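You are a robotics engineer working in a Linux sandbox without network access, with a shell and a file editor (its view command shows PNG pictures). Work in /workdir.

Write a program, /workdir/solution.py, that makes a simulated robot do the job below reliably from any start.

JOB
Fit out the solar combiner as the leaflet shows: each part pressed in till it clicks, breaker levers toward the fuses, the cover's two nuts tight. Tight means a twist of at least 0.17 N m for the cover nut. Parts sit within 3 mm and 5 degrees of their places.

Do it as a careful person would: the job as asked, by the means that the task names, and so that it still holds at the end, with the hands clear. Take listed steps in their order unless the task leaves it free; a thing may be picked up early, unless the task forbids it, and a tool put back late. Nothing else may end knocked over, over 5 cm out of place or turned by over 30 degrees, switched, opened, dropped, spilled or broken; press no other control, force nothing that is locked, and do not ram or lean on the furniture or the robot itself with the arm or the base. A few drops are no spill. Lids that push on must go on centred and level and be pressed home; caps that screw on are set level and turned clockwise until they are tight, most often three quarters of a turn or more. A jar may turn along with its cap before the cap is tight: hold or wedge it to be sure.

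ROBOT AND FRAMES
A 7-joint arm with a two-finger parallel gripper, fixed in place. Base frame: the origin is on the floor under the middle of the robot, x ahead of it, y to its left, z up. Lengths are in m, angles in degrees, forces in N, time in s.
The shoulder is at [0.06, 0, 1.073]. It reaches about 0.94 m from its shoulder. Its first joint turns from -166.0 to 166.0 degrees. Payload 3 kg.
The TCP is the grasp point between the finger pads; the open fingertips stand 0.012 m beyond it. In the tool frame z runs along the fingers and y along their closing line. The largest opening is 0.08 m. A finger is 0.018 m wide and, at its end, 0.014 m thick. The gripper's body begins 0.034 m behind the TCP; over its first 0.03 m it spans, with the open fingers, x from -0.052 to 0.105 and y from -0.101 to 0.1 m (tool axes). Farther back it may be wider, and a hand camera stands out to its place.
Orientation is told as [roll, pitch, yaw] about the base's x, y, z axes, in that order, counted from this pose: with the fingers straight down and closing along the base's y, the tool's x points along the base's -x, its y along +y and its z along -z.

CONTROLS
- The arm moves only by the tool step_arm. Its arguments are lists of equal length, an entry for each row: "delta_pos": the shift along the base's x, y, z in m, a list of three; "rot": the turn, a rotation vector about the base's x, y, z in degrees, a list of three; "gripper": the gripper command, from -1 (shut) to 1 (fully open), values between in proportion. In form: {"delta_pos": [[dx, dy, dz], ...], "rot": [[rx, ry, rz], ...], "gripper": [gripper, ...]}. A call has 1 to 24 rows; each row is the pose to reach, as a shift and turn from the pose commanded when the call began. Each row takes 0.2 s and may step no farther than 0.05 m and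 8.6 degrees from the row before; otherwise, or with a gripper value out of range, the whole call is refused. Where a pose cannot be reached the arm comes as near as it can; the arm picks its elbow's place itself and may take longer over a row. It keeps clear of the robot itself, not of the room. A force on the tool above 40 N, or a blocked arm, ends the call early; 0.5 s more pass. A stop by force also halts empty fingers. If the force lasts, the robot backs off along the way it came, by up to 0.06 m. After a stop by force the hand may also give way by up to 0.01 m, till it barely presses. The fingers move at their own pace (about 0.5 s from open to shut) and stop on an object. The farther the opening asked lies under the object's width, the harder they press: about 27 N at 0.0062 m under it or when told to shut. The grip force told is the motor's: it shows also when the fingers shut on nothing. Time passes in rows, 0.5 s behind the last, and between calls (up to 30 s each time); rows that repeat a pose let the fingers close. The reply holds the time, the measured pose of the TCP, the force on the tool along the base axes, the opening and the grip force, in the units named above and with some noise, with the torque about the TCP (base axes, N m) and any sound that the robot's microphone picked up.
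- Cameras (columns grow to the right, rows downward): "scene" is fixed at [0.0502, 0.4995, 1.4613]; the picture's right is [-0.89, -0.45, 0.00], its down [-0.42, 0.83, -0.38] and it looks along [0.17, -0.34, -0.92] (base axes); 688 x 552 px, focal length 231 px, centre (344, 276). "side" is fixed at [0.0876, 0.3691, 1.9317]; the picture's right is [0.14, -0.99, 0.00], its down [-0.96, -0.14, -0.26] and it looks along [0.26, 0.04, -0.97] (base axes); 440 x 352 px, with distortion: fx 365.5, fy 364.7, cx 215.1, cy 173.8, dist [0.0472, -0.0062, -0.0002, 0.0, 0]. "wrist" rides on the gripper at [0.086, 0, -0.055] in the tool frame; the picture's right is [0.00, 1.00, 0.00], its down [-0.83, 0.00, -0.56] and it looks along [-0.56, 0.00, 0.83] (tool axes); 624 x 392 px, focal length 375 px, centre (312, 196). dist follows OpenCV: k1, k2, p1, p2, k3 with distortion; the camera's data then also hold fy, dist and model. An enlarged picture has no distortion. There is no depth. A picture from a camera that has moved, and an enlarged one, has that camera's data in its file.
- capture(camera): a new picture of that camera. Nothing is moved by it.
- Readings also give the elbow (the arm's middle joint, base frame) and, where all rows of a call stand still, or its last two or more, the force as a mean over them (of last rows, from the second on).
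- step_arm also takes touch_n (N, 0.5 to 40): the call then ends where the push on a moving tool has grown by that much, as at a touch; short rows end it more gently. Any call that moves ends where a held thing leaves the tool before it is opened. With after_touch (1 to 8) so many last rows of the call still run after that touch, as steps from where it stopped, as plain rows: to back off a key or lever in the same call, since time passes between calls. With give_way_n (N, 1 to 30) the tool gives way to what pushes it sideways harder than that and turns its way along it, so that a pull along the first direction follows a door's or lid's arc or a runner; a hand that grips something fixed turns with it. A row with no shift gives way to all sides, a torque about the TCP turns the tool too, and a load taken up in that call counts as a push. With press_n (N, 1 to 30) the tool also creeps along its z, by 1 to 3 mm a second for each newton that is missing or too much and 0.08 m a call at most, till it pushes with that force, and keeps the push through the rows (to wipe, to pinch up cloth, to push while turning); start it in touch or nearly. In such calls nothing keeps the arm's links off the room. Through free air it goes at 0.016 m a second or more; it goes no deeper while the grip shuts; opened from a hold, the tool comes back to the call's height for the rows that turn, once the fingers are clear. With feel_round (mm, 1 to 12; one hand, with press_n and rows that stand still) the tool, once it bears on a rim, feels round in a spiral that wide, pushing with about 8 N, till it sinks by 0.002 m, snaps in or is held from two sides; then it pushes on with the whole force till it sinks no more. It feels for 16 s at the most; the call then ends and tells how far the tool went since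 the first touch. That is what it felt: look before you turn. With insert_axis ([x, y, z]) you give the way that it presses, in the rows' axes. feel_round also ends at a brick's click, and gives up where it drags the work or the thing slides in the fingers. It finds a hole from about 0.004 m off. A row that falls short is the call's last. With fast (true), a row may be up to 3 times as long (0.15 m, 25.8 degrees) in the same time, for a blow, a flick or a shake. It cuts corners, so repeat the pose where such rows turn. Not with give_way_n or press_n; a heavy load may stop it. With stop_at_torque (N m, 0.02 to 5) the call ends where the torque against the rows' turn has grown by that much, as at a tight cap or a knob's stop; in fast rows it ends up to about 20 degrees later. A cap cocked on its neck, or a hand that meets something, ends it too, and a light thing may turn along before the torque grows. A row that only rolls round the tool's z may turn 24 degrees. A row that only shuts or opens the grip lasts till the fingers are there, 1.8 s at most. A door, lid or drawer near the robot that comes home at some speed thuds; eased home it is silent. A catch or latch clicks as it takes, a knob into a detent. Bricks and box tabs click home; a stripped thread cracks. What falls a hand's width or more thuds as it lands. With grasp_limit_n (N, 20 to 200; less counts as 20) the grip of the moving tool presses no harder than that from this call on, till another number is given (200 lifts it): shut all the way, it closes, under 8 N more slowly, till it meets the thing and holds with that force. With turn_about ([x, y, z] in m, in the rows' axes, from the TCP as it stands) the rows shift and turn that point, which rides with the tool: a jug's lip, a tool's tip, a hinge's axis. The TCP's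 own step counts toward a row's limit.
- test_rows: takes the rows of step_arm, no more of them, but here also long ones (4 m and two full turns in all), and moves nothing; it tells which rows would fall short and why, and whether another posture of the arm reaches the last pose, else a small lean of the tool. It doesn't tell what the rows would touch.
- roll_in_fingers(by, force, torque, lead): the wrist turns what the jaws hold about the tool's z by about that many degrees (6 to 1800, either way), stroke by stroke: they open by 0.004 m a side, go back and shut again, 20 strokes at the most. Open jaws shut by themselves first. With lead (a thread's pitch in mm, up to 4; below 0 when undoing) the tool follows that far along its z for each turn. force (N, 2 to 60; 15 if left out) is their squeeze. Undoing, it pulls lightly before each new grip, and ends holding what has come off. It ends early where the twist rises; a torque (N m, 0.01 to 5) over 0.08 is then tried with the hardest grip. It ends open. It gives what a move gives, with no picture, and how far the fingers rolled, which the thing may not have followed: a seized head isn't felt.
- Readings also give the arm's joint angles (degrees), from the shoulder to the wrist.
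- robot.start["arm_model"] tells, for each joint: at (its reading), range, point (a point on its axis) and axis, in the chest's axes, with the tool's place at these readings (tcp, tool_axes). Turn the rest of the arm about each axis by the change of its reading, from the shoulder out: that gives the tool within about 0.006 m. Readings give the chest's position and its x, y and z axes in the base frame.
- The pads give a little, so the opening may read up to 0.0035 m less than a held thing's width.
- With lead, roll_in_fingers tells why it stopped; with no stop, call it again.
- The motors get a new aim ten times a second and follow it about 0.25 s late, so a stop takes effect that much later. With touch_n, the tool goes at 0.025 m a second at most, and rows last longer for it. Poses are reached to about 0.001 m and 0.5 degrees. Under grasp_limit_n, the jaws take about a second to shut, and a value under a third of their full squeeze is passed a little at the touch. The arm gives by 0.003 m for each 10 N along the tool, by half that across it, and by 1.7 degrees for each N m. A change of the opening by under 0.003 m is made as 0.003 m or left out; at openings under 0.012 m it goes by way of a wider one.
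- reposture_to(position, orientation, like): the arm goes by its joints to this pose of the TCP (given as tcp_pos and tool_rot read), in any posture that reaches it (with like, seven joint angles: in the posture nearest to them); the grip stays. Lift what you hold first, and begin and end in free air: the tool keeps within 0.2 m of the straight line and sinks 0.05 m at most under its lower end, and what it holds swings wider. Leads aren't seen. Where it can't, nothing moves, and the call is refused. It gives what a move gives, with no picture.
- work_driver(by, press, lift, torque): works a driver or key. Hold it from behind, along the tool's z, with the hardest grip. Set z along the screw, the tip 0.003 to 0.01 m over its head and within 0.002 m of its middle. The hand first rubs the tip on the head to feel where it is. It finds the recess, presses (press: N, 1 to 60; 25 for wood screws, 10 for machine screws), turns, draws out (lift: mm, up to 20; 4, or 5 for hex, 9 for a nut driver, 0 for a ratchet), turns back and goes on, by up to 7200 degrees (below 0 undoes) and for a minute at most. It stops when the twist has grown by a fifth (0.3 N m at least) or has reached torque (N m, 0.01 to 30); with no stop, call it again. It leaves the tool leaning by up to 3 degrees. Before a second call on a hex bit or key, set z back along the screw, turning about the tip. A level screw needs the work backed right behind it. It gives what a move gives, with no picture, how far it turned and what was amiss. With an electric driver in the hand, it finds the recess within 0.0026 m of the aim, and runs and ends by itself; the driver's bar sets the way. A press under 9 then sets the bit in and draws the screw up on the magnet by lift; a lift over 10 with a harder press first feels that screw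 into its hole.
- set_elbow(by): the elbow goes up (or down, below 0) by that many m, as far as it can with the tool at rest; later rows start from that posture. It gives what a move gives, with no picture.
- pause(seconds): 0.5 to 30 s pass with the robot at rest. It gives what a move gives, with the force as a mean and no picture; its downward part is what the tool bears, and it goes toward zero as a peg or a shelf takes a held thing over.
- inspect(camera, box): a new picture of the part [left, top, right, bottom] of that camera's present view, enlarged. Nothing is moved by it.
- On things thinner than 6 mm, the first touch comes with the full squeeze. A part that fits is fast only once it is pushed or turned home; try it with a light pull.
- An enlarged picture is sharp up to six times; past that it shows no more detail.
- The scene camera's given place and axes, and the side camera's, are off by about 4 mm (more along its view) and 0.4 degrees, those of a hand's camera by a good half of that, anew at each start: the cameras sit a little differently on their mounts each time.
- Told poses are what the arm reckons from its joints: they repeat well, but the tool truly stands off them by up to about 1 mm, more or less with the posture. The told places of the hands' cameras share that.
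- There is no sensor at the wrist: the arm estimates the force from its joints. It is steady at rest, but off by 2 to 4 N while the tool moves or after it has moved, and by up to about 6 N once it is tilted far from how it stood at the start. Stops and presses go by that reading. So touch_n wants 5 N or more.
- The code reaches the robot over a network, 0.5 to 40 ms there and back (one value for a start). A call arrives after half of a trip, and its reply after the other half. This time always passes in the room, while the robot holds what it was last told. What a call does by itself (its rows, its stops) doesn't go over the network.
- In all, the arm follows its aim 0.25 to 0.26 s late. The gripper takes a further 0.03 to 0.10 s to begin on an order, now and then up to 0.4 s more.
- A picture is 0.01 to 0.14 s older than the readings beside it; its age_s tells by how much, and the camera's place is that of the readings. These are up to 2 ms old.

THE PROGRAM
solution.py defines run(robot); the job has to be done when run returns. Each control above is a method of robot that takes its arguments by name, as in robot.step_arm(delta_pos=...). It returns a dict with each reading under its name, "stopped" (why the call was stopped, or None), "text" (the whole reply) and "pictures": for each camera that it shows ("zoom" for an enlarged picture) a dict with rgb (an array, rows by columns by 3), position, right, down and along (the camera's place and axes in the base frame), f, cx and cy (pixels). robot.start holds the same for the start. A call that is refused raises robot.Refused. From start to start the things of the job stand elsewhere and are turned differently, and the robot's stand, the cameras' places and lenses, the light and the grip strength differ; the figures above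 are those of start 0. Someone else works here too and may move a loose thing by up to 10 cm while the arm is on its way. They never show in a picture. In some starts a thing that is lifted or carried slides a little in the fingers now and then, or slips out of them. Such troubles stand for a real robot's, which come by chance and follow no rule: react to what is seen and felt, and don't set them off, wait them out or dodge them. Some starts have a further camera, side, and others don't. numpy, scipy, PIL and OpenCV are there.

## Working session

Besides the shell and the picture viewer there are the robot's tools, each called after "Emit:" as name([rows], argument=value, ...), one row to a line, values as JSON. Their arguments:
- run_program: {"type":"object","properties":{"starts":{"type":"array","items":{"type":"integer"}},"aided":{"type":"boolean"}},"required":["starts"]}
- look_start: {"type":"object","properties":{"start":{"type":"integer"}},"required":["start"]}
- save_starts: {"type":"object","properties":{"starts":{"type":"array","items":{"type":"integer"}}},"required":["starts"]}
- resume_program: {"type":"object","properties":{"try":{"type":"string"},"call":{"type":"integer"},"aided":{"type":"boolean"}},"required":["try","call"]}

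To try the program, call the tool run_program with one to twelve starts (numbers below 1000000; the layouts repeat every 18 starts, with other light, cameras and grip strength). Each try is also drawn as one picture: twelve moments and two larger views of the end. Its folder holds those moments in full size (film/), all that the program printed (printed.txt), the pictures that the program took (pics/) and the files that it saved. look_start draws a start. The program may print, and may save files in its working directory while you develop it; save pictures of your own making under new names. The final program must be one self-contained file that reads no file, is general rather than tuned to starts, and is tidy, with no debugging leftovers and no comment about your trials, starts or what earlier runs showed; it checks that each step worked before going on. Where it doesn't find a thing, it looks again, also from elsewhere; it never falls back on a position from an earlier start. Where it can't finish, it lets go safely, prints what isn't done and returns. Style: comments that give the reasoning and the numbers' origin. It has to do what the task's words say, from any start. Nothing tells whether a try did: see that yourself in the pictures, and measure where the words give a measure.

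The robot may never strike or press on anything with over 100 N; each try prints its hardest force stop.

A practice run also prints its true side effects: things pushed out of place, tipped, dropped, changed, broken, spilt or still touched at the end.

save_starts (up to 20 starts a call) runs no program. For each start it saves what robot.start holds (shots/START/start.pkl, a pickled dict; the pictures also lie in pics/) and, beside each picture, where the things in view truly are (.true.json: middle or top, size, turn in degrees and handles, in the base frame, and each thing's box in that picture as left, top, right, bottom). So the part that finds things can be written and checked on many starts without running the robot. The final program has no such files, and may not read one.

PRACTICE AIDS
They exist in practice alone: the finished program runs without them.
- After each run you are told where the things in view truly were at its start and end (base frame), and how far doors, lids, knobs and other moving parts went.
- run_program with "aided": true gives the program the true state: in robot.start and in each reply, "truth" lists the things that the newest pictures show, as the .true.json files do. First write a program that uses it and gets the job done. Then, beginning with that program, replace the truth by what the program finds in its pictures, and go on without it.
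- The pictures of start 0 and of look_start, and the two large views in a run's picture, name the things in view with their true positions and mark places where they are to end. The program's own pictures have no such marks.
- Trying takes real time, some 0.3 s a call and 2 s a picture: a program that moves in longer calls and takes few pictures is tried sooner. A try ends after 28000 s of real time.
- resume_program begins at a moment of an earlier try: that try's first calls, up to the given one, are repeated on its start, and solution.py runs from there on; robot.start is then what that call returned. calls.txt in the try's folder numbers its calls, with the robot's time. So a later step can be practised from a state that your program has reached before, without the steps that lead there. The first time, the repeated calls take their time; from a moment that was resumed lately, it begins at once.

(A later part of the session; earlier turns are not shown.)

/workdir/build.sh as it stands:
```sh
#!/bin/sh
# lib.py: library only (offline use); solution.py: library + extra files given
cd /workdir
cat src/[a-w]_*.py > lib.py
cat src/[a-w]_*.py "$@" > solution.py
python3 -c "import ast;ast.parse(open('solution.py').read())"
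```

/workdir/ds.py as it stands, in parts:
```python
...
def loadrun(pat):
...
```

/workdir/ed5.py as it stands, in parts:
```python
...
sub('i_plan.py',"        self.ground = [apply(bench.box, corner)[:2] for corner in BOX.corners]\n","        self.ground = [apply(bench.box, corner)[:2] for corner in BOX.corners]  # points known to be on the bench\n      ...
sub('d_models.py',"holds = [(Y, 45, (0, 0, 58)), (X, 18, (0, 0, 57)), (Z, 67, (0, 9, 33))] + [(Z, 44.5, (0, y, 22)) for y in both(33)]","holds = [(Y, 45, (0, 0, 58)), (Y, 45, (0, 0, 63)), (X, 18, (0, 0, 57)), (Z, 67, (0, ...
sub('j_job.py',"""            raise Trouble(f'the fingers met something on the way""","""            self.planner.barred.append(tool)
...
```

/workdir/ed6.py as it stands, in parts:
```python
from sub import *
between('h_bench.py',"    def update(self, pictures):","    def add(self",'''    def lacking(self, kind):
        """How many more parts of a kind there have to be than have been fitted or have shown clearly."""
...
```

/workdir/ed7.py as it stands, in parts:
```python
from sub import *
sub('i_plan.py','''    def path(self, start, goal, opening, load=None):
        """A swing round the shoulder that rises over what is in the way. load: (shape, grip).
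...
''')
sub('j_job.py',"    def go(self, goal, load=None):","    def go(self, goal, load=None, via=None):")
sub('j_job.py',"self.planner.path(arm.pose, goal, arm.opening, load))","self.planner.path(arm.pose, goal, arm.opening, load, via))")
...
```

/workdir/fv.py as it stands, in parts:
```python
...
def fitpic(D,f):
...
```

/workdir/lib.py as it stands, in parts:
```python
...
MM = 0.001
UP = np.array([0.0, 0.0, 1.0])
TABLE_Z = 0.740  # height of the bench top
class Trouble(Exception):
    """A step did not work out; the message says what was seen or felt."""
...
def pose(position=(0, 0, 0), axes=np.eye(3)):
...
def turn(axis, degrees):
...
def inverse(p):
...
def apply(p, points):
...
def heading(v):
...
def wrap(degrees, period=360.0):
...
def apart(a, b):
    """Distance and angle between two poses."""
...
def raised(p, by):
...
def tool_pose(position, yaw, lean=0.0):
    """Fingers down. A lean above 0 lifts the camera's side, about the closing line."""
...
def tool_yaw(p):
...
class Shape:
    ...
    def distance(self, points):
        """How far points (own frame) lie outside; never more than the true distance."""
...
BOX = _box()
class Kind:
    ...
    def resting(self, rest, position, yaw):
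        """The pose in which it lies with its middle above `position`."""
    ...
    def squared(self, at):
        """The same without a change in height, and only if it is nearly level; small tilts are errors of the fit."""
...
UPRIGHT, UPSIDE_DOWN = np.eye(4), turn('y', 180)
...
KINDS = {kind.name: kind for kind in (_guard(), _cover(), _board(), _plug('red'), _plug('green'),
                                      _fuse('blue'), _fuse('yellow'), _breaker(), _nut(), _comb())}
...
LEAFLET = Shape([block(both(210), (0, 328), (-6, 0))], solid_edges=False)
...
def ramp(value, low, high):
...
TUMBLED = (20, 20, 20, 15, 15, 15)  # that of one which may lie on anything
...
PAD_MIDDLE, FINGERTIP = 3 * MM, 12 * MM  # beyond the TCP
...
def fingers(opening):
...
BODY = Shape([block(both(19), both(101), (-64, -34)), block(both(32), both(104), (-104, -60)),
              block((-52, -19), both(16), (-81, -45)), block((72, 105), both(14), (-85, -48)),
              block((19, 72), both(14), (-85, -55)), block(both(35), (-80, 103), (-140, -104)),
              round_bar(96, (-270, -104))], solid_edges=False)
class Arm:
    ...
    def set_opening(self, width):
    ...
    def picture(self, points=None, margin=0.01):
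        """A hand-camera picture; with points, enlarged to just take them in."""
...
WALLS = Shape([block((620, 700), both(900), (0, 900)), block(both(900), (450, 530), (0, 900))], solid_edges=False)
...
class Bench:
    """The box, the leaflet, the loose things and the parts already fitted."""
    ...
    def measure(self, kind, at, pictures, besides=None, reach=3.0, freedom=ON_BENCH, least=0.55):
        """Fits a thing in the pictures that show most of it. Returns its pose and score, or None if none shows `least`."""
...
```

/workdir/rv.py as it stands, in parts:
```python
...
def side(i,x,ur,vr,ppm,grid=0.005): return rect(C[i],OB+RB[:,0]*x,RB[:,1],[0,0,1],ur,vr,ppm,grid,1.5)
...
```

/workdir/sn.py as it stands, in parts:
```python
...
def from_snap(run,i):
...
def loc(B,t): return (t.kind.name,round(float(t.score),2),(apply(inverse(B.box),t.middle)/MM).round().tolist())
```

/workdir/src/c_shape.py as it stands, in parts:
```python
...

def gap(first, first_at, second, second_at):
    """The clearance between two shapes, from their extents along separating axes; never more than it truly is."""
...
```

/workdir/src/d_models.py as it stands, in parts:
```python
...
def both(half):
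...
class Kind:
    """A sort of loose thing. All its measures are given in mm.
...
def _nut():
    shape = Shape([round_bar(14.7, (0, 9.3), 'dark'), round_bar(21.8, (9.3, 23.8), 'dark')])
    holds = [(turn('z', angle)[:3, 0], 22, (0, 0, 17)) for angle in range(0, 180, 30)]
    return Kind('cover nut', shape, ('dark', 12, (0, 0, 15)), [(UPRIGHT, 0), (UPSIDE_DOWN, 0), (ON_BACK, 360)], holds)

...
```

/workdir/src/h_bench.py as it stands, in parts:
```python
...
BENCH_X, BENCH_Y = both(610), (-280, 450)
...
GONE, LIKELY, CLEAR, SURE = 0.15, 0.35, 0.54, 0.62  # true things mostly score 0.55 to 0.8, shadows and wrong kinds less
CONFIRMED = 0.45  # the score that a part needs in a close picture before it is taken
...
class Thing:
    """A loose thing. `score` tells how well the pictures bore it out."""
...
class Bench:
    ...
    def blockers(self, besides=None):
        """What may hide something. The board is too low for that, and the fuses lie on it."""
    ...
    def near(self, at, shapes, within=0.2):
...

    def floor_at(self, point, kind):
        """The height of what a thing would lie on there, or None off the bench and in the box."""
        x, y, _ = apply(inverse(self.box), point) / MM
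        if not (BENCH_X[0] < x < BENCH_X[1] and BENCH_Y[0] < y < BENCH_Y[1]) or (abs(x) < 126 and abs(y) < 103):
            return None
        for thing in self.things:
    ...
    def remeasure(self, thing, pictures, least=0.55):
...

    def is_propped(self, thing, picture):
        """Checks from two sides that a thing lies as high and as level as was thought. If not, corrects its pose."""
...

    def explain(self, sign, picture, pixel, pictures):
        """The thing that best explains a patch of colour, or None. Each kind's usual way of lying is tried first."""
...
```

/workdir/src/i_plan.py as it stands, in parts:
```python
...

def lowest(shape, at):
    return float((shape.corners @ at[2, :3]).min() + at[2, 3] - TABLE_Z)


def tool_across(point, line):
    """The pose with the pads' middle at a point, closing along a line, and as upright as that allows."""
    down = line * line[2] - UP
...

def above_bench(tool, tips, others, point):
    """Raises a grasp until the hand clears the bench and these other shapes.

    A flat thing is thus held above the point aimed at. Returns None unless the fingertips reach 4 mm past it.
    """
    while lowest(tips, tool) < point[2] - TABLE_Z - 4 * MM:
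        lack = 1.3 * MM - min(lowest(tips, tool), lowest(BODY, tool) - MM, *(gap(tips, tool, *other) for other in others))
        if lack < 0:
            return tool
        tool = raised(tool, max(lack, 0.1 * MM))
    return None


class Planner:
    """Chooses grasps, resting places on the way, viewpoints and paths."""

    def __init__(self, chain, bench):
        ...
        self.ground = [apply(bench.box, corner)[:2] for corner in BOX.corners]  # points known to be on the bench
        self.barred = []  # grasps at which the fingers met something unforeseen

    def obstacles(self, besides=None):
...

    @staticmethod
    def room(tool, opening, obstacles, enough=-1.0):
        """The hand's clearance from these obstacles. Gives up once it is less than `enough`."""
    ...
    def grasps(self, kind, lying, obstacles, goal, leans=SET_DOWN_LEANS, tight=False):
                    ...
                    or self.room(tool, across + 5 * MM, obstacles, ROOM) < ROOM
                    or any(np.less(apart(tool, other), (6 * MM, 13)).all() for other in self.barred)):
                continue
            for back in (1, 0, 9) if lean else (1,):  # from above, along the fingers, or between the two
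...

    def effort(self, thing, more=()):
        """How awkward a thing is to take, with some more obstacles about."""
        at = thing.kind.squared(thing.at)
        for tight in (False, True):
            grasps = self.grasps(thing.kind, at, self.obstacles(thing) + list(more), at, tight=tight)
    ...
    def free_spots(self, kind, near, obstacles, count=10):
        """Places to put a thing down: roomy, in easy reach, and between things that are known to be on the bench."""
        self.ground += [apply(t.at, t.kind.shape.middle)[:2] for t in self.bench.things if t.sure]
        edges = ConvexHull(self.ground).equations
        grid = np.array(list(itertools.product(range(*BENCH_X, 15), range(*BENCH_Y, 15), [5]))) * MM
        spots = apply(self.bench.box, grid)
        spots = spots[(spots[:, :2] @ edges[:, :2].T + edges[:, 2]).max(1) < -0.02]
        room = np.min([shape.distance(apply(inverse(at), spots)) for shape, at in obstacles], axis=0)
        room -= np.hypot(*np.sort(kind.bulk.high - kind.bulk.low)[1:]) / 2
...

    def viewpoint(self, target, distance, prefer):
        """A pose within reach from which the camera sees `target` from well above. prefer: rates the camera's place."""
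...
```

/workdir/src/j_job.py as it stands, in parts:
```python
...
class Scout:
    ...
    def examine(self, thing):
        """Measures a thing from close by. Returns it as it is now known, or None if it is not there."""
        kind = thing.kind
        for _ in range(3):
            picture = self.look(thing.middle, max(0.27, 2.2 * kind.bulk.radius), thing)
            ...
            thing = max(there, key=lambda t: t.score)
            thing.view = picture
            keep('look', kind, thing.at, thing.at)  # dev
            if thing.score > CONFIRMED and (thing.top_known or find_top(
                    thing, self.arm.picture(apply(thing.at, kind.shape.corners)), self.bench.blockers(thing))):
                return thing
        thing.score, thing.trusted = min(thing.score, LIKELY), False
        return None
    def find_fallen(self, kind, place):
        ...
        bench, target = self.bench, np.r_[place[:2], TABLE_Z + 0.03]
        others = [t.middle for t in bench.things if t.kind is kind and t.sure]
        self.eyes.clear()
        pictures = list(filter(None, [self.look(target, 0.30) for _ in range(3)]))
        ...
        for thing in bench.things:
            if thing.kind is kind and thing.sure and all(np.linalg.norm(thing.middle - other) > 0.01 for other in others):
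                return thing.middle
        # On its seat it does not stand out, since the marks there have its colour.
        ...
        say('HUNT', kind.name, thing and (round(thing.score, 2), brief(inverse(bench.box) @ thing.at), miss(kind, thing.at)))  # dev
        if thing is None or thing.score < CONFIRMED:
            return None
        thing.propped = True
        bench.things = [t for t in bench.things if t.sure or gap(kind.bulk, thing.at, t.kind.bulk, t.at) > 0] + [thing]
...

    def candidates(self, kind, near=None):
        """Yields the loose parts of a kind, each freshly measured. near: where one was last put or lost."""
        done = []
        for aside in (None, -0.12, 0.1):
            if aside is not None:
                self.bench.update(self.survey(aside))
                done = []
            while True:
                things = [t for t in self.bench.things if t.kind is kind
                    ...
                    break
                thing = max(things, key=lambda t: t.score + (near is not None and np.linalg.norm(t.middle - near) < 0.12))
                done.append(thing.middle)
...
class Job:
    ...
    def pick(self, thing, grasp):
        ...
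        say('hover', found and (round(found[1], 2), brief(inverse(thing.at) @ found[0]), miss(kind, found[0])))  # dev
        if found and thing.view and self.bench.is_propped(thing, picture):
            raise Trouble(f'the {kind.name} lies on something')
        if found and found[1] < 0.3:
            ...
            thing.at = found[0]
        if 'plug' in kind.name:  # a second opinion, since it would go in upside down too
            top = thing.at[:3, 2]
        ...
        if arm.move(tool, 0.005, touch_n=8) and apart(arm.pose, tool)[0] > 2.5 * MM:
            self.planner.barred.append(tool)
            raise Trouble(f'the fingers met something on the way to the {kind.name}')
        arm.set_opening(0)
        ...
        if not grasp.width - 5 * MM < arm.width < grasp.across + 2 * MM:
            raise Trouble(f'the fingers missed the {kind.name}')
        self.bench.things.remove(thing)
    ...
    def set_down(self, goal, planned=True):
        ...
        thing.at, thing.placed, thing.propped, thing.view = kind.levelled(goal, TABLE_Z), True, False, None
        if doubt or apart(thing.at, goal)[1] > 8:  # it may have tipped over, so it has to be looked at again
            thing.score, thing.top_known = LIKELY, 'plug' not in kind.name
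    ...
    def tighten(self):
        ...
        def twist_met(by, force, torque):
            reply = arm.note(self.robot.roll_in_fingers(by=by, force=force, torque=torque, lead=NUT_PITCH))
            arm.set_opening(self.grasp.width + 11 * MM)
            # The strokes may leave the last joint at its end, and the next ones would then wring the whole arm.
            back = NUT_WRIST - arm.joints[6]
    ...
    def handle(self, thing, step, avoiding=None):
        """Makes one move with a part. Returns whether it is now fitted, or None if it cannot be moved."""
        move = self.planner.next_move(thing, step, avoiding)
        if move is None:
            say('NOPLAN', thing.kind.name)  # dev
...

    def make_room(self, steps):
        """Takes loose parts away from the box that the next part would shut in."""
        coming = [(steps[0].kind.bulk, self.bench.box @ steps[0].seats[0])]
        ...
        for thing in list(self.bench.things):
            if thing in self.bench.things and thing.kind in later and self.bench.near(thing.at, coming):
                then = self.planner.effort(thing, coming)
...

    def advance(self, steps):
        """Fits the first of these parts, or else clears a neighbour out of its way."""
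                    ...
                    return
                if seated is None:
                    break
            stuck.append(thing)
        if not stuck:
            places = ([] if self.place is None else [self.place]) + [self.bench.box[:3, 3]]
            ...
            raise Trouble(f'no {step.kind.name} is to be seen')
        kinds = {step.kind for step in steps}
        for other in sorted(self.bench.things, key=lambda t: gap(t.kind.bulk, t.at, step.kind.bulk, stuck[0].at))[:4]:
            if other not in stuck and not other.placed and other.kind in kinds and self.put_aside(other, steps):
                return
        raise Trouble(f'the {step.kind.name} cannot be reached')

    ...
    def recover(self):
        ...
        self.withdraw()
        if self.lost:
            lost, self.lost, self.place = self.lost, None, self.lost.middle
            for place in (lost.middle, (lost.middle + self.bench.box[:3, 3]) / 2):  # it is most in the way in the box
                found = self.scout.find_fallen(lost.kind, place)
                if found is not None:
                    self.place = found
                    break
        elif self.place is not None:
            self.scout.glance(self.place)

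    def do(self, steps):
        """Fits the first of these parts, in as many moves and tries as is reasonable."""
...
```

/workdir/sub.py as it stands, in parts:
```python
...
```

```bash
cd /workdir && cat > t34.py <<'EOF'
from fv import *
import glob
K=KINDS['cover nut']
for r in sorted(glob.glob('runs/02[34]_start*')):
    try: D=loadrun(r[5:])
    except Exception: continue
    B=Bench(D['box']); look=None; out=[]
    for f in D['fits']:
        if f['kind']!='cover nut': continue
        if f['what']=='look': look=f
        if f['what']=='hover' and look:
            P=[fitpic(D,look),fitpic(D,f)]; at=K.squared(f['before']); look=None
            if abs(at[2,2])<.9 or apply(at,K.shape.middle)[2]>TABLE_Z+.03: continue
            T=[t for t in D['pics'][f['pic']]['truth'] if t['name']=='cover nut']; mid=apply(at,K.shape.middle)
            t=min(T,key=lambda t:np.linalg.norm(mid-t['centre']))
            if np.linalg.norm(mid-t['centre'])>.015: continue
            sight=P[0].eye-mid; res=[]
            for rest in (UPRIGHT,UPSIDE_DOWN):
                fs=[B.measure(K,K.resting(rest,(*(mid+sight/sight[2]*up*MM)[:2],TABLE_Z),0),P) for up in (-9,0,9)]
                best=max(filter(None,fs),key=lambda f:f[1]); res.append(round(best[1],2))
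                res.append(round(B.measure(K,best[0],P[1:])[1],2))
            out.append((t['tilt'],res))
    print(r[5:],out)
EOF
python3 t34.py
```

```text
023_start19 [(0, [0.71, 0.72, 0.35, 0.29]), (0, [0.68, 0.71, 0.35, 0.36]), (0, [0.71, 0.76, 0.3, 0.29])]
023_start21 [(0, [0.64, 0.35, 0.28, 0.21]), (0, [0.74, 0.72, 0.3, 0.36]), (0, [0.72, 0.77, 0.29, 0.28])]
023_start22 []
023_start31 [(0, [0.73, 0.86, 0.31, 0.27]), (0, [0.67, 0.79, 0.29, 0.27]), (0, [0.67, 0.71, 0.33, 0.34])]
023_start33 [(0, [0.68, 0.74, 0.38, 0.35]), (0, [0.69, 0.73, 0.35, 0.32]), (0, [0.66, 0.74, 0.33, 0.35]), (0, [0.77, 0.79, 0.31, 0.3])]
023_start34 [(0, [0.69, 0.73, 0.3, 0.34]), (0, [0.69, 0.75, 0.28, 0.3]), (0, [0.68, 0.73, 0.33, 0.3]), (180, [0.42, 0.33, 0.6, 0.6]), (180, [0.42, 0.19, 0.55, 0.62]), (180, [0.38, 0.25, 0.57, 0.65]), (180, [0.39, 0.31, 0.6, 0.66]), (180, [0.51, 0.61, 0.55, 0.63]), (180, [0.47, 0.56, 0.64, 0.66])]Traceback (most recent call last):
  File "/workdir/t34.py", line 21, in <module>
    res.append(round(B.measure(K,best[0],P[1:])[1],2))
                     ~~~~~~~~~~~~~~~~~~~~~~~~~~^^^
TypeError: 'NoneType' object is not subscriptable
```

```bash
cd /workdir && cp -r src src_0640 && cat > ed8.py <<'EOF'
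from sub import *
# ---- lowest() moves up to the shapes
sub('i_plan.py','''def lowest(shape, at):
    return float((shape.corners @ at[2, :3]).min() + at[2, 3] - TABLE_Z)


''','')
sub('c_shape.py','''def gap(first,''','''def lowest(shape, at):
    """The height of a shape's lowest point above the bench."""
    return float((shape.corners @ at[2, :3]).min() + at[2, 3] - TABLE_Z)


def gap(first,''')
# ---- pads must overlap, also with a slanting closing line
between('i_plan.py','def above_bench(','class Planner:','''def above_bench(tool, tips, others, point):
    """Draws a grasp back until the hand clears the bench and these other shapes.

    A flat thing is thus held above the point aimed at. Returns None unless the pads reach 4 mm past it.
    """
    back = -tool_across(point, tool[:3, 1])[:3, 2]
    while ((point - apply(tool, [(x, 0, FINGERTIP) for x in both(9 * MM)])) @ back).max() > 4 * MM:
        lack = 1.3 * MM - min(lowest(tips, tool), lowest(BODY, tool) - MM, *(gap(tips, tool, *other) for other in others))
        if lack < 0:
            return tool
        tool = pose(max(lack, 0.1 * MM) * back) @ tool
    return None


''')
sub('i_plan.py','''                    or any(np.less(apart(tool, other), (6 * MM, 13)).all() for other in self.barred)):
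''','''                    or self.is_barred(tool)):
''')
sub('i_plan.py','''        self.barred = []  # grasps at which the fingers met something unforeseen
''','''        self.barred = []  # poses of the hand at which a grasp or a push has failed
''')
sub('i_plan.py','''    @staticmethod
    def room(''','''    def is_barred(self, tool):
        return any(np.less(apart(tool, other), (6 * MM, 13)).all() for other in self.barred)

    def inland(self, points):
        """How far points lie inside the stretch between things that are known to be on the bench."""
        self.ground += [t.middle[:2] for t in self.bench.things if t.sure]
        hull = ConvexHull(self.ground)
        self.ground = list(hull.points[hull.vertices])
        return -(np.asarray(points)[:, :2] @ hull.equations[:, :2].T + hull.equations[:, 2]).max(1)

    @staticmethod
    def room(''')
sub('i_plan.py','''        """Places to put a thing down: roomy, in easy reach, and between things that are known to be on the bench."""
        self.ground += [apply(t.at, t.kind.shape.middle)[:2] for t in self.bench.things if t.sure]
        edges = ConvexHull(self.ground).equations
''','''        """Places to put a thing down: roomy, in easy reach, and well away from the bench's edge."""
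''')
sub('i_plan.py','''        spots = spots[(spots[:, :2] @ edges[:, :2].T + edges[:, 2]).max(1) < -0.02]
''','''        spots = spots[self.inland(spots) > 0.02]
''')
sub('i_plan.py','''    def viewpoint(self, target, distance, prefer):''','''    def pusher(self, thing, point, way, obstacles):
        """The cost and the first and last pose of shut fingers that push a point of a thing along `way`; or None."""
        bulk, along, options = thing.kind.bulk, way / np.linalg.norm(way), []
        for up, spin, lean in itertools.product((-3, 2), range(0, 360, 45), (0, -20, 20, -35, 35, 50)):
            tool = tool_pose(point, heading(way) + spin, lean)
            tool = raised(tool, point[2] - TABLE_Z + up * MM - lowest(fingers(0), tool))
            while gap(fingers(0), tool, bulk, thing.at) < 2.5 * MM:
                tool = pose(-MM * along) @ tool
            stroke = [pose(share * (way + 3 * MM * along)) @ tool for share in np.linspace(0, 1, 5)]
            if gap(BODY, tool, bulk, thing.at) > 8 * MM and lowest(BODY, tool) > ROOM and not self.is_barred(tool):
                rated = self.rate(stroke + [raised(p, 0.04) for p in stroke[::4]], 0, (0.1,), obstacles)
                if rated:
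                    options.append((rated[0] + abs(lean) / 25 + spin % 90 / 45 + up / 5, tool, stroke[-1]))
        return min(options, key=lambda option: option[0], default=None)

    def shove(self, thing):
        """A push after which a hemmed-in thing should be easier to take.

        Pushed in its middle it slides, pushed at one end it swings round the other.
        Returns the hand's first and last pose and where the thing is expected then; or None.
        """
        kind, middle = thing.kind, thing.middle
        obstacles = self.bench.near(thing.at, self.obstacles(thing), 0.45)
        length = max((thing.at[:3, :3] * (kind.shape.high - kind.shape.low)).T, key=lambda side: np.hypot(*side[:2]))
        pushes = [(middle, middle, by * (self.bench.box @ turn('z', angle))[:3, 0], 0)
                  for by in (0.03, 0.06, 0.1) for angle in range(0, 360, 30)]
        pushes += [(middle + end * length, middle - end * length, np.zeros(3), angle)
                   for end in both(0.35) for angle in (-80, -50, 50, 80) if not kind.round]
        options = []
        for point, pivot, slide, angle in pushes:
            moves = [pose(pivot + share * slide) @ turn('z', share * angle) @ pose(-pivot) for share in (0.25, 0.5, 0.75, 1)]
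            then, way = Thing(kind, moves[-1] @ thing.at, thing.score), apply(moves[-1], point) - point
            was, will = self.inland([middle, then.middle])
            if will < min(was - 5 * MM, 0.02) or any(gap(kind.bulk, raised(move @ thing.at, 3 * MM), *other) < -2 * MM
                                                     for move in moves for other in obstacles):
                continue
            push = self.pusher(thing, point, way, obstacles)
            if push:
                effort = min(self.effort(thing, at=then.at), 12)
                options.append((effort + push[0] / 2 + 20 * np.linalg.norm(way), *push[1:], then))
        return min(options, key=lambda option: option[0])[1:] if options else None

    def viewpoint(self, target, distance, prefer):''')
sub('i_plan.py','''    def effort(self, thing, more=()):
        """How awkward a thing is to take, with some more obstacles about."""
        at = thing.kind.squared(thing.at)
''','''    def effort(self, thing, more=(), at=None):
        """How awkward a thing is to take, with some more obstacles about or from another pose."""
        at = thing.kind.squared(thing.at if at is None else at)
''')
sub('d_models.py','''for angle in range(0, 180, 30)]
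    return Kind('cover nut\'''','''for angle in range(0, 180, 30)] + [(Z, 24, (0, 0, 12))]
    return Kind('cover nut\'''')
# ---- bench
between('h_bench.py','    def is_propped(','    def explain(','''    def lies_otherwise(self, thing, picture):
        """Checks from two sides that a thing lies as high, as level and as upright as was thought. If not, corrects that."""
        kind, pictures, sight = thing.kind, [thing.view, picture], thing.view.eye - thing.middle
        usual = self.remeasure(thing, pictures)
        if usual is None or usual[1] > 0.7:
            return False
        starts = [pose(sight / sight[2] * up * MM) @ thing.at for up in (-8, 0, 8, 16)]
        finds = []
        for at, score in filter(None, [self.measure(kind, at, pictures, thing, 3.0, TUMBLED) for at in starts]):
            if lowest(kind.shape, at) > -3 * MM and np.abs(apply(at - usual[0], kind.shape.corners)[:, 2]).max() > 3 * MM:
                finds += [(at, score)] * int(score > usual[1] + 0.1)
        if kind.round and abs(thing.at[2, 2]) > 0.9:  # from above, a nut looks much the same either way up
            floor, over = TABLE_Z + lowest(kind.shape, usual[0]), UPSIDE_DOWN if thing.at[2, 2] > 0 else UPRIGHT
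            starts = [kind.resting(over, (*apply(at, kind.shape.middle)[:2], floor), 0) for at in starts[:3]]
            finds += filter(None, [self.measure(kind, at, pictures, thing) for at in starts])
        at, score = max(finds, key=lambda found: found[1], default=usual)
        say('two views', round(usual[1], 2), round(score, 2))  # dev
        if score <= max(CONFIRMED, usual[1]):
            return False
        thing.at, thing.score, thing.propped = at, score, True
        return True

''')
sub('h_bench.py','''        x, y, _ = apply(inverse(self.box), point) / MM
        if not (BENCH_X[0] < x < BENCH_X[1] and BENCH_Y[0] < y < BENCH_Y[1]) or (abs(x) < 126 and abs(y) < 103):
''','''        x, y, _ = apply(inverse(self.box), point) / MM
        if self.in_box(point) or not (BENCH_X[0] < x < BENCH_X[1] and BENCH_Y[0] < y < BENCH_Y[1]):
''')
sub('h_bench.py','''    def floor_at(''','''    def in_box(self, point):
        return (np.abs(apply(inverse(self.box), point)[:2]) < np.array([126, 103]) * MM).all()

    def floor_at(''')
# ---- scout
sub('j_job.py','''        """Measures a thing from close by. Returns it as it is now known, or None if it is not there."""
        kind = thing.kind
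        for _ in range(3):''','''        """Measures a thing from close by. Returns it as it is now known, or None if it is not there."""
        kind, confirmed = thing.kind, False
        for _ in range(3):''')
sub('j_job.py','''            thing.view = picture
''','''            thing.view, confirmed = picture, thing.score > CONFIRMED
''')
sub('j_job.py','''            if thing.score > CONFIRMED and (thing.top_known or find_top(
                    thing, self.arm.picture(apply(thing.at, kind.shape.corners)), self.bench.blockers(thing))):
                return thing
        thing.score''','''            if confirmed and (thing.top_known or find_top(
                    thing, self.arm.picture(apply(thing.at, kind.shape.corners)), self.bench.blockers(thing))):
                break
        if confirmed:
            return thing
        thing.score''')
sub('j_job.py','''        others = [t.middle for t in bench.things if t.kind is kind and t.sure]
''','''        others = [t.middle for t in bench.things if t.kind is kind and t.score > CONFIRMED]
''')
sub('j_job.py','''            if thing.kind is kind and thing.sure and all(np.linalg.norm(thing.middle - other) > 0.01 for other in others):
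''','''            if thing.kind is kind and thing.score > CLEAR and all(np.linalg.norm(thing.middle - at) > 0.01 for at in others):
''')
between('j_job.py','''        if thing is None or thing.score < CONFIRMED:
            return None
        thing.propped''','''    def candidates(''','''        rivals = [t for t in bench.things if thing and not t.sure and gap(kind.bulk, thing.at, t.kind.bulk, t.at) < 0]
        if thing is None or thing.score < max([CONFIRMED] + [t.score for t in rivals]):
            return None
        thing.propped = True
        bench.things = [t for t in bench.things if t not in rivals] + [thing]
        return thing.middle

''')
sub('j_job.py','''        """Yields the loose parts of a kind, each freshly measured. near: where one was last put or lost."""
        done = []
''','''        """Yields the loose parts of a kind, each freshly measured. near: where one was last put or lost."""
        def urgency(thing):
            recent = near is not None and np.linalg.norm(thing.middle - near) < 0.12
            return thing.score + recent + 2 * self.bench.in_box(thing.middle)

        done = []
''')
sub('j_job.py','''max(things, key=lambda t: t.score + (near is not None and np.linalg.norm(t.middle - near) < 0.12))''','max(things, key=urgency)')
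# ---- job
sub('j_job.py','''self.bench.is_propped(thing, picture):
            raise Trouble(f'the {kind.name} lies on something')''','''self.bench.lies_otherwise(thing, picture):
            raise Trouble(f'the {kind.name} does not lie as it seemed to')''')
sub('j_job.py','''        if 'plug' in kind.name:  # a second opinion''','''        if 'plug' in kind.name and thing.top_known:  # a second opinion''')
sub('j_job.py','''            raise Trouble(f'the fingers missed the {kind.name}')''','''            self.planner.barred.append(tool)
            raise Trouble(f'the fingers missed the {kind.name}')''')
sub('j_job.py','''        if doubt or apart(thing.at, goal)[1] > 8:  # it may have tipped over, so it has to be looked at again''','''        if doubt or apart(thing.at, goal)[1] > 8 or not thing.top_known:  # if it may have tipped over, look at it again''')
sub('j_job.py','''            arm.set_opening(self.grasp.width + 11 * MM)
''','''            if arm.width < self.grasp.width / 2:
                raise Trouble('the nut has come off its stud')
            arm.set_opening(self.grasp.width + 11 * MM)
''')
sub('j_job.py','''        move = self.planner.next_move(thing, step, avoiding)
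''','''        if not thing.top_known:  # it first has to come out into the open
            avoiding = avoiding or []
        move = self.planner.next_move(thing, step, avoiding)
''')
sub('j_job.py','''    def make_room(self, steps):
        """Takes loose parts away from the box that the next part would shut in."""''','''    def nudge(self, thing):
        """Pushes a thing that cannot be taken where it lies. Returns whether there was a way to."""
        arm, push = self.arm, self.planner.shove(thing)
        if push is None:
            return False
        first, last, then = push
        say('NUDGE', thing.kind.name, (apply(inverse(self.bench.box), [thing.middle, then.middle]) / MM).round().tolist(), round(lean_of(first)), round(apart(thing.at, then.at)[1]))  # dev
        self.planner.barred.append(first)
        arm.opening = 0.0
        self.scout.go(raised(first, 0.04))
        self.bench.things.remove(thing)
        self.lost = then
        if not arm.move(first, 0.004, touch_n=6):
            arm.move(last, 0.004, touch_n=10)
            way = (first - last)[:3, 3]
            arm.move(pose(3 * MM * way / np.linalg.norm(way)) @ arm.pose)
        self.recover()
        return True

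    def make_room(self, steps):
        """Takes loose parts away from the box that lie in it, or that the next part would shut in."""''')
between('j_job.py','''            if thing in self.bench.things and thing.kind in later and''','''    def advance(''','''            if thing not in self.bench.things or thing.kind not in later or not self.bench.near(thing.at, coming):
                continue
            if self.bench.in_box(thing.middle):
                if thing.kind is not steps[0].kind and not self.put_aside(thing, steps) and thing.sure:
                    self.nudge(thing)
                continue
            then = self.planner.effort(thing, coming)
            if then > 2.5 and then > self.planner.effort(thing) + 1:
                say('ROOM', thing.kind.name, round(then, 1))  # dev
                self.put_aside(thing, steps)

''')
sub('j_job.py','''            stuck.append(thing)
''','''            if self.bench.in_box(thing.middle) and self.nudge(thing):  # each further part would hem it in more
                return
            stuck.append(thing)
''')
sub('j_job.py','''        kinds = {step.kind for step in steps}
        for other in sorted(self.bench.things, key=lambda t: gap(t.kind.bulk, t.at, step.kind.bulk, stuck[0].at))[:4]:
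            if other not in stuck and not other.placed and other.kind in kinds and self.put_aside(other, steps):
                return
        raise Trouble''','''        kinds, thing = {step.kind for step in steps}, stuck[-1]
        for other in sorted(self.bench.things, key=lambda t: gap(t.kind.bulk, t.at, step.kind.bulk, thing.at))[:4]:
            if (other not in stuck and not other.placed and other.kind in kinds
                    and gap(other.kind.bulk, other.at, step.kind.bulk, thing.at) < 0.1 and self.put_aside(other, steps)):
                return
        if thing in self.bench.things and self.nudge(thing):
            return
        raise Trouble''')
between('j_job.py','''        if self.lost:
            lost, self.lost''','''    def do(self, steps)''','''        if self.lost:
            lost, self.lost = self.lost, None
            for place in (lost.middle, (lost.middle + self.bench.box[:3, 3]) / 2):  # it is most in the way in the box
                self.place = self.scout.find_fallen(lost.kind, place)
                if self.place is not None:
                    return
            self.place = lost.middle
        elif self.place is not None:
            self.scout.glance(self.place)

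''')
sub('j_job.py','''            if seated is None:
                    break''','''            if seated is None:
                    break''')
EOF
python3 ed8.py && ./build.sh && cat > t35.py <<'EOF'
from sn import *
for a in sys.argv[1:]:
    run,i=a.split(':'); B,PL,th,st=from_snap(run,int(i)); t0=time.time()
    mv=PL.next_move(th,st); t1=time.time()
    if mv: print(a,loc(B,th),'MOVE',round(lean_of(mv[0].tool(th.at))),round(mv[0].width/MM),round(t1-t0)); continue
    r=PL.shove(th)
    if not r: print(a,loc(B,th),'NONE',round(t1-t0),round(time.time()-t1)); continue
    f,l,then=r; inv=inverse(B.box)
    print(a,loc(B,th),'->',loc(B,then),round(apart(th.at,then.at)[1]),'eff',round(PL.effort(th,at=then.at),1),'tool',(apply(inv,[f[:3,3],l[:3,3]])/MM).round().tolist(),round(wrap(tool_yaw(f)-heading(B.box[:,0]))),round(lean_of(f)),round(t1-t0),round(time.time()-t1),flush=True)
EOF
python3 t35.py 023_start22:0 023_start31:0 023_start31:2 023_start33:0 023_start33:1 023_start34:0 023_start34:3 023_start19:0 018_start16:0 018_start17:1 018_start3:0
```

```text
023_start22:0 ('breaker', 0.6, [90.0, 35.0, 40.0]) NONE 3 0
023_start31:0 ('breaker', 0.8, [-102.0, 59.0, 57.0]) NONE 2 0
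023_start31:2 ('cover nut', 0.47, [42.0, -117.0, 11.0]) NONE 1 0
023_start33:0 ('blue fuse', 0.69, [-87.0, -49.0, 16.0]) -> ('blue fuse', 0.69, [-87.0, -19.0, 16.0]) 0 eff inf tool [[-87.0, -71.0, 28.0], [-87.0, -38.0, 28.0]] -90 35 4 8
023_start33:1 ('blue fuse', 0.66, [-88.0, -48.0, 16.0]) -> ('blue fuse', 0.66, [-88.0, -78.0, 16.0]) 0 eff inf tool [[-88.0, -28.0, 33.0], [-88.0, -61.0, 33.0]] -90 35 4 8
023_start34:0 ('breaker', 0.62, [165.0, 84.0, 10.0]) NONE 2 2
023_start34:3 ('cover nut', 0.54, [62.0, -9.0, 111.0]) MOVE 0 24 5
023_start19:0 ('blue fuse', 0.82, [48.0, -31.0, 31.0]) NONE 6 0
018_start16:0 ('breaker', 0.59, [187.0, -2.0, 9.0]) NONE 2 3
018_start17:1 ('cover nut', 0.7, [-135.0, -77.0, 12.0]) NONE 2 3
018_start3:0 ('cover nut', 0.54, [-18.0, 117.0, 12.0]) NONE 2 5
```

```bash
cd /workdir && cat > t36.py <<'EOF'
from sn import *
for a in sys.argv[1:]:
    run,i=a.split(':'); B,PL,thing,st=from_snap(run,int(i)); self=PL
    names={id(BOX):'box',id(LEAFLET):'leaf',id(WALLS):'wall',id(PL.column[0]):'col',**{id(k.bulk):k.name.split()[-1][:4] for k in KINDS.values()}}
    kind, middle = thing.kind, thing.middle
    obstacles = self.bench.near(thing.at, self.obstacles(thing), 0.45)
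    print(a,loc(B,thing),(inverse(B.box)@thing.at)[:3,:3].round(2).tolist(),[(names[id(o[0])],round(gap(kind.bulk,thing.at,*o)/MM)) for o in obstacles if gap(kind.bulk,thing.at,*o)<.03])
    row=[]
    for by in (.03,.06):
      for angle in range(0,360,45):
        way=by*(B.box@turn('z',angle))[:3,0]
        g,n=min((gap(kind.bulk,raised(pose(s*way)@thing.at,3*MM),*o),names[id(o[0])]) for s in (.25,.5,.75,1) for o in obstacles)
        if g<-2*MM: row.append(f'{angle}:{n}{g/MM:.0f}'); continue
        best=[]
        for up, spin, lean in itertools.product((-3, 2), range(0, 360, 45), (0, -20, 20, -35, 35, 50)):
            along=way/by; point=middle
            tool = tool_pose(point, heading(way) + spin, lean)
            tool = raised(tool, point[2] - TABLE_Z + up * MM - lowest(fingers(0), tool))
            while gap(fingers(0), tool, kind.bulk, thing.at) < 2.5 * MM: tool = pose(-MM * along) @ tool
            stroke = [pose(share * (way + 3 * MM * along)) @ tool for share in np.linspace(0, 1, 3)]
            best.append(min(min((gap(BODY,t,*o),'B'+names[id(o[0])]),(gap(fingers(0),t,*o)+3*MM,'F'+names[id(o[0])])) for t in stroke for o in obstacles))
        g,n=max(best); row.append(f'{angle}:[{n}{g/MM:.0f}]')
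    print('   ',' '.join(row))
EOF
python3 t36.py 023_start22:0 023_start31:0 023_start31:2 023_start33:0 023_start34:0 023_start19:0 018_start16:0 018_start17:1 018_start3:0
```

```text
023_start22:0 ('breaker', 0.6, [90.0, 35.0, 40.0]) [[0.08, 0.1, 0.99], [-0.0, 0.99, -0.1], [-1.0, 0.01, 0.08]] [('box', 0), ('brea', 16)]
    0:box-12 45:box-5 90:box-2 135:brea-5 180:brea-14 225:box-10 270:box-15 315:box-23 0:box-12 45:box-2 90:box-2 135:brea-26 180:brea-29 225:brea-22 270:box-14 315:box-27
023_start31:0 ('breaker', 0.8, [-102.0, 59.0, 57.0]) [[0.99, -0.17, 0.04], [0.17, 0.86, -0.48], [0.04, 0.48, 0.88]] [('box', 0), ('plug', 10)]
    0:plug-20 45:plug-11 90:box-12 135:box-16 180:box-14 225:box-16 270:box-12 315:box-13 0:plug-20 45:box-18 90:box-19 135:box-16 180:box-12 225:box-16 270:box-17 315:plug-18
023_start31:2 ('cover nut', 0.47, [42.0, -117.0, 11.0]) [[0.85, -0.32, -0.42], [0.38, -0.19, 0.91], [-0.37, -0.93, -0.04]] [('box', -11), ('fuse', 24), ('guar', 17), ('cove', 7)]
    0:box-11 45:box-16 90:box-17 135:box-16 180:box-11 225:box-6 270:box-4 315:box-6 0:box-9 45:box-14 90:guar-19 135:guar-19 180:box-11 225:[Fbox-10] 270:[Fcove-9] 315:[Fcove-9]
023_start33:0 ('blue fuse', 0.69, [-87.0, -49.0, 16.0]) [[-0.35, -0.91, -0.21], [0.94, -0.35, -0.04], [-0.04, -0.21, 0.98]] [('box', -2)]
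    0:box-5 45:box-8 90:[Fbox6] 135:box-10 180:box-19 225:box-10 270:[Fbox6] 315:box-7 0:box-9 45:box-8 90:box-10 135:box-20 180:box-19 225:box-20 270:box-13 315:box-11
023_start34:0 ('breaker', 0.62, [165.0, 84.0, 10.0]) [[0.01, 0.97, -0.23], [0.02, -0.23, -0.97], [-1.0, 0.0, -0.02]] [('box', 1), ('cove', 0)]
    0:cove-24 45:cove-24 90:cove-4 135:box-9 180:box-21 225:box-20 270:[Bbox5] 315:cove-18 0:cove-24 45:cove-24 90:cove-6 135:box-13 180:box-22 225:box-22 270:[Bcove-3] 315:cove-23
023_start19:0 ('blue fuse', 0.82, [48.0, -31.0, 31.0]) [[-1.0, -0.05, 0.0], [0.05, -0.91, -0.4], [0.02, -0.4, 0.92]] [('box', -7), ('brea', 10), ('brea', 6), ('brea', 6), ('fuse', 18)]
    0:box-8 45:brea-13 90:brea-13 135:brea-12 180:fuse-12 225:box-7 270:box-8 315:box-6 0:box-3 45:brea-13 90:brea-14 135:brea-12 180:fuse-12 225:fuse-11 270:box-10 315:box-6
018_start16:0 ('breaker', 0.59, [187.0, -2.0, 9.0]) [[0.0, 0.03, 1.0], [0.01, 1.0, -0.03], [-1.0, 0.01, 0.0]] [('box', 14), ('cove', 4)]
    0:cove-21 45:cove-19 90:[Bbrea-1] 135:box-3 180:box-4 225:box-2 270:[Bbox0] 315:cove-14 0:cove-21 45:cove-22 90:cove-5 135:box-17 180:box-20 225:box-17 270:[Bbox-0] 315:cove-20
018_start17:1 ('cover nut', 0.7, [-135.0, -77.0, 12.0]) [[0.71, -0.71, -0.01], [0.71, 0.71, 0.0], [0.0, -0.01, 1.0]] [('box', 0), ('cove', 3)]
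    0:box-15 45:box-14 90:[Fbox-0] 135:[Fcove-11] 180:[Fcove-12] 225:[Fcove-12] 270:[Fbox-0] 315:box-14 0:box-15 45:box-11 90:box-2 135:boar-5 180:boar-3 225:[Fcove-12] 270:[Fbox-0] 315:box-14
018_start3:0 ('cover nut', 0.54, [-18.0, 117.0, 12.0]) [[0.71, -0.71, 0.01], [0.71, 0.71, 0.01], [-0.02, 0.0, 1.0]] [('box', 5), ('cove', 5)]
    0:[Fbox5] 45:[Fbox-11] 90:[Fbox-10] 135:[Fbox-10] 180:[Fbox5] 225:box-14 270:box-12 315:box-14 0:[Fbox5] 45:[Bleaf-11] 90:[Fbox-10] 135:[Fcove-10] 180:[Fbox5] 225:box-14 270:box-12 315:box-14
```

```bash
cd /workdir && cat > ed9.py <<'EOF'
from sub import *
between('i_plan.py','    def pusher(','    def viewpoint(','''    def pusher(self, thing, point, way, obstacles):
        """How shut fingers can move a point of a thing along `way`: from behind, or bearing on it from above.

        Returns the cost, their pose at the beginning and whether they bear on it; or None.
        """
        bulk, along, tips = thing.kind.bulk, way / np.linalg.norm(way), fingers(0)
        aside = np.cross(UP, along)
        aside *= np.ptp(bulk.corners @ (aside @ thing.at[:3, :3])) / 5
        ways = sorted((2 * on_top + abs(lean) / 25 + spin % 90 / 45 + abs(off) / 2, on_top, off, spin, lean)
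                      for on_top, off, spin, lean in itertools.product((0, 1), (0, -1, 1), range(0, 360, 45), (0, -20, 20, -35, 35, 50)))
        for cost, on_top, off, spin, lean in ways:
            tool = tool_pose((0, 0, 0), heading(way) + spin, lean)
            tip = apply(tool, (-9 * MM * np.sign(lean), 0, FINGERTIP))
            tool = pose(point + off * aside - tip) @ tool
            while (clear := gap(tips, tool, bulk, thing.at)) < 2 * MM:
                tool = pose((2.5 * MM - clear) * (UP if on_top else -along)) @ tool
            stroke = [raised(tool, 0.04)] + [pose(share * way) @ tool for share in np.linspace(0, 1, 4)]
            if (all(self.room(p, 0, obstacles, ROOM) >= ROOM for p in stroke) and gap(BODY, tool, bulk, thing.at) > 8 * MM
                    and lowest(BODY, tool) > ROOM and not self.is_barred(tool) and self.strain(tool, obstacles) is not None
                    and self.strain(stroke[-1], obstacles) is not None):
                return cost, tool, bool(on_top)
        return None

    def shove(self, thing):
        """A push after which a hemmed-in thing should be easier to take.

        Pushed in its middle it slides, pushed at one end it swings round the other. Returns the hand's first pose,
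        whether it bears on the thing, the hand's shift, and the thing as it is expected then; or None.
        """
        kind, middle = thing.kind, thing.middle
        obstacles = self.bench.near(thing.at, self.obstacles(thing), 0.45)
        length = max((thing.at[:3, :3] * (kind.shape.high - kind.shape.low)).T, key=lambda side: np.hypot(*side[:2]))
        pushes = [(middle, middle, by * (self.bench.box @ turn('z', angle))[:3, 0], 0)
                  for by in (0.02, 0.05, 0.09) for angle in range(0, 360, 30)]
        pushes += [(middle + end * length, middle - end * length, np.zeros(3), angle)
                   for end in both(0.35) for angle in (-80, -50, 50, 80) if not kind.round]
        # A funnel above the thing, which the hand needs to be free.
        funnel = [apply(turn('z', angle), (out, 0, up)) for out, up in ((0.03, 0.01), (0.04, 0.04), (0.08, 0.06))
                  for angle in range(0, 360, 30)]

        def overlap(at):  # raised a little, since it may ride over low ribs
            return -min(0, *(gap(kind.bulk, raised(at, 4 * MM), *other) for other in obstacles))

        likely = []
        for point, pivot, slide, angle in pushes:
            moves = [pose(pivot + share * slide) @ turn('z', share * angle) @ pose(-pivot) for share in (0.25, 0.5, 0.75, 1)]
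            then, way = Thing(kind, moves[-1] @ thing.at, thing.score), apply(moves[-1], point) - point
            jam = max(overlap(move @ thing.at) for move in moves) - overlap(thing.at)
            was, will = self.inland([middle, then.middle])
            free = np.min([shape.distance(apply(inverse(at), then.middle + funnel)) for shape, at in obstacles], axis=0)
            if jam < 0.016 and will > min(was - 0.02, 0.02):
                likely.append((400 * jam + 20 * np.linalg.norm(way) - 4 * ramp(free, 0, 0.02).mean(), point, way, then))
        options = []
        for cost, point, way, then in sorted(likely, key=lambda option: option[0])[:20]:
            push = self.pusher(thing, point, way, obstacles)
            if push:
                options.append((cost + push[0] / 2 + min(self.effort(thing, at=then.at), 10), *push[1:], way, then))
        return min(options, key=lambda option: option[0])[1:] if options else None

''')
between('j_job.py','''        first, last, then = push''','''        self.recover()
        return True''','''        tool, on_top, way, self.lost = push
        say('NUDGE', thing.kind.name, (apply(inverse(self.bench.box), [thing.middle, self.lost.middle]) / MM).round().tolist(), on_top, round(lean_of(tool)), round(apart(thing.at, self.lost.at)[1]))  # dev
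        self.planner.barred.append(tool)
        arm.opening = 0.0
        self.scout.go(raised(tool, 0.04))
        self.bench.things.remove(thing)
        arm.move(raised(tool, -8 * MM * on_top), 0.003, touch_n=5)
        arm.move(pose(way) @ arm.pose, 0.004, touch_n=12)
        arm.move(pose(-3 * MM * way / np.linalg.norm(way) * (not on_top)) @ arm.pose)
''')
EOF
python3 ed9.py && ./build.sh && cat > t35.py <<'EOF'
from sn import *
for a in sys.argv[1:]:
    run,i=a.split(':'); B,PL,th,st=from_snap(run,int(i)); t0=time.time()
    mv=PL.next_move(th,st); t1=time.time()
    if mv: print(a,loc(B,th),'MOVE',round(lean_of(mv[0].tool(th.at))),round(mv[0].width/MM),round(t1-t0)); continue
    r=PL.shove(th)
    if not r: print(a,loc(B,th),'NONE',round(t1-t0),round(time.time()-t1)); continue
    f,top,way,then=r; inv=inverse(B.box)
    print(a,loc(B,th),'->',loc(B,then)[2],round(apart(th.at,then.at)[1]),'eff',round(PL.effort(th,at=then.at),1),'top' if top else 'side',(apply(inv,f[:3,3])/MM).round().tolist(),round(wrap(tool_yaw(f)-heading(B.box[:,0]))),round(lean_of(f)),round(t1-t0),round(time.time()-t1),flush=True)
EOF
python3 t35.py 023_start22:0 023_start31:0 023_start31:2 023_start33:0 023_start33:1 > o1.txt & python3 t35.py  023_start34:0 023_start19:0 018_start16:0 018_start17:1 018_start3:0; wait; cat o1.txt
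```

```text
023_start34:0 ('breaker', 0.62, [165.0, 84.0, 10.0]) -> [165.0, 104.0, 10.0] 0 eff 2.2 side [148.0, 33.0, 22.0] 0 0 1 17
023_start19:0 ('blue fuse', 0.82, [48.0, -31.0, 31.0]) -> [48.0, -51.0, 31.0] 0 eff 2.3 top [48.0, -26.0, 57.0] -90 20 5 35
018_start16:0 ('breaker', 0.59, [187.0, -2.0, 9.0]) -> [170.0, 8.0, 9.0] 0 eff 2.0 top [187.0, -2.0, 32.0] -165 0 1 13
018_start17:1 ('cover nut', 0.7, [-135.0, -77.0, 12.0]) -> [-135.0, -97.0, 12.0] 0 eff 3.2 top [-143.0, -77.0, 41.0] 180 50 2 15
018_start3:0 ('cover nut', 0.54, [-18.0, 117.0, 12.0]) NONE 2 11
023_start22:0 ('breaker', 0.6, [90.0, 35.0, 40.0]) -> [168.0, 80.0, 40.0] 0 eff 0.0 top [90.0, 35.0, 64.0] 120 0 2 16
023_start31:0 ('breaker', 0.8, [-102.0, 59.0, 57.0]) -> [-92.0, 76.0, 57.0] 0 eff 1.8 side [-128.0, 13.0, 69.0] 150 0 1 6
023_start31:2 ('cover nut', 0.47, [42.0, -117.0, 11.0]) NONE 1 9
023_start33:0 ('blue fuse', 0.69, [-87.0, -49.0, 16.0]) -> [-77.0, -59.0, 16.0] 50 eff 2.0 top [-96.0, -43.0, 41.0] 91 -20 3 28
023_start33:1 ('blue fuse', 0.66, [-88.0, -48.0, 16.0]) -> [-105.0, -58.0, 16.0] 0 eff 2.4 top [-85.0, -52.0, 41.0] -150 35 4 30
```

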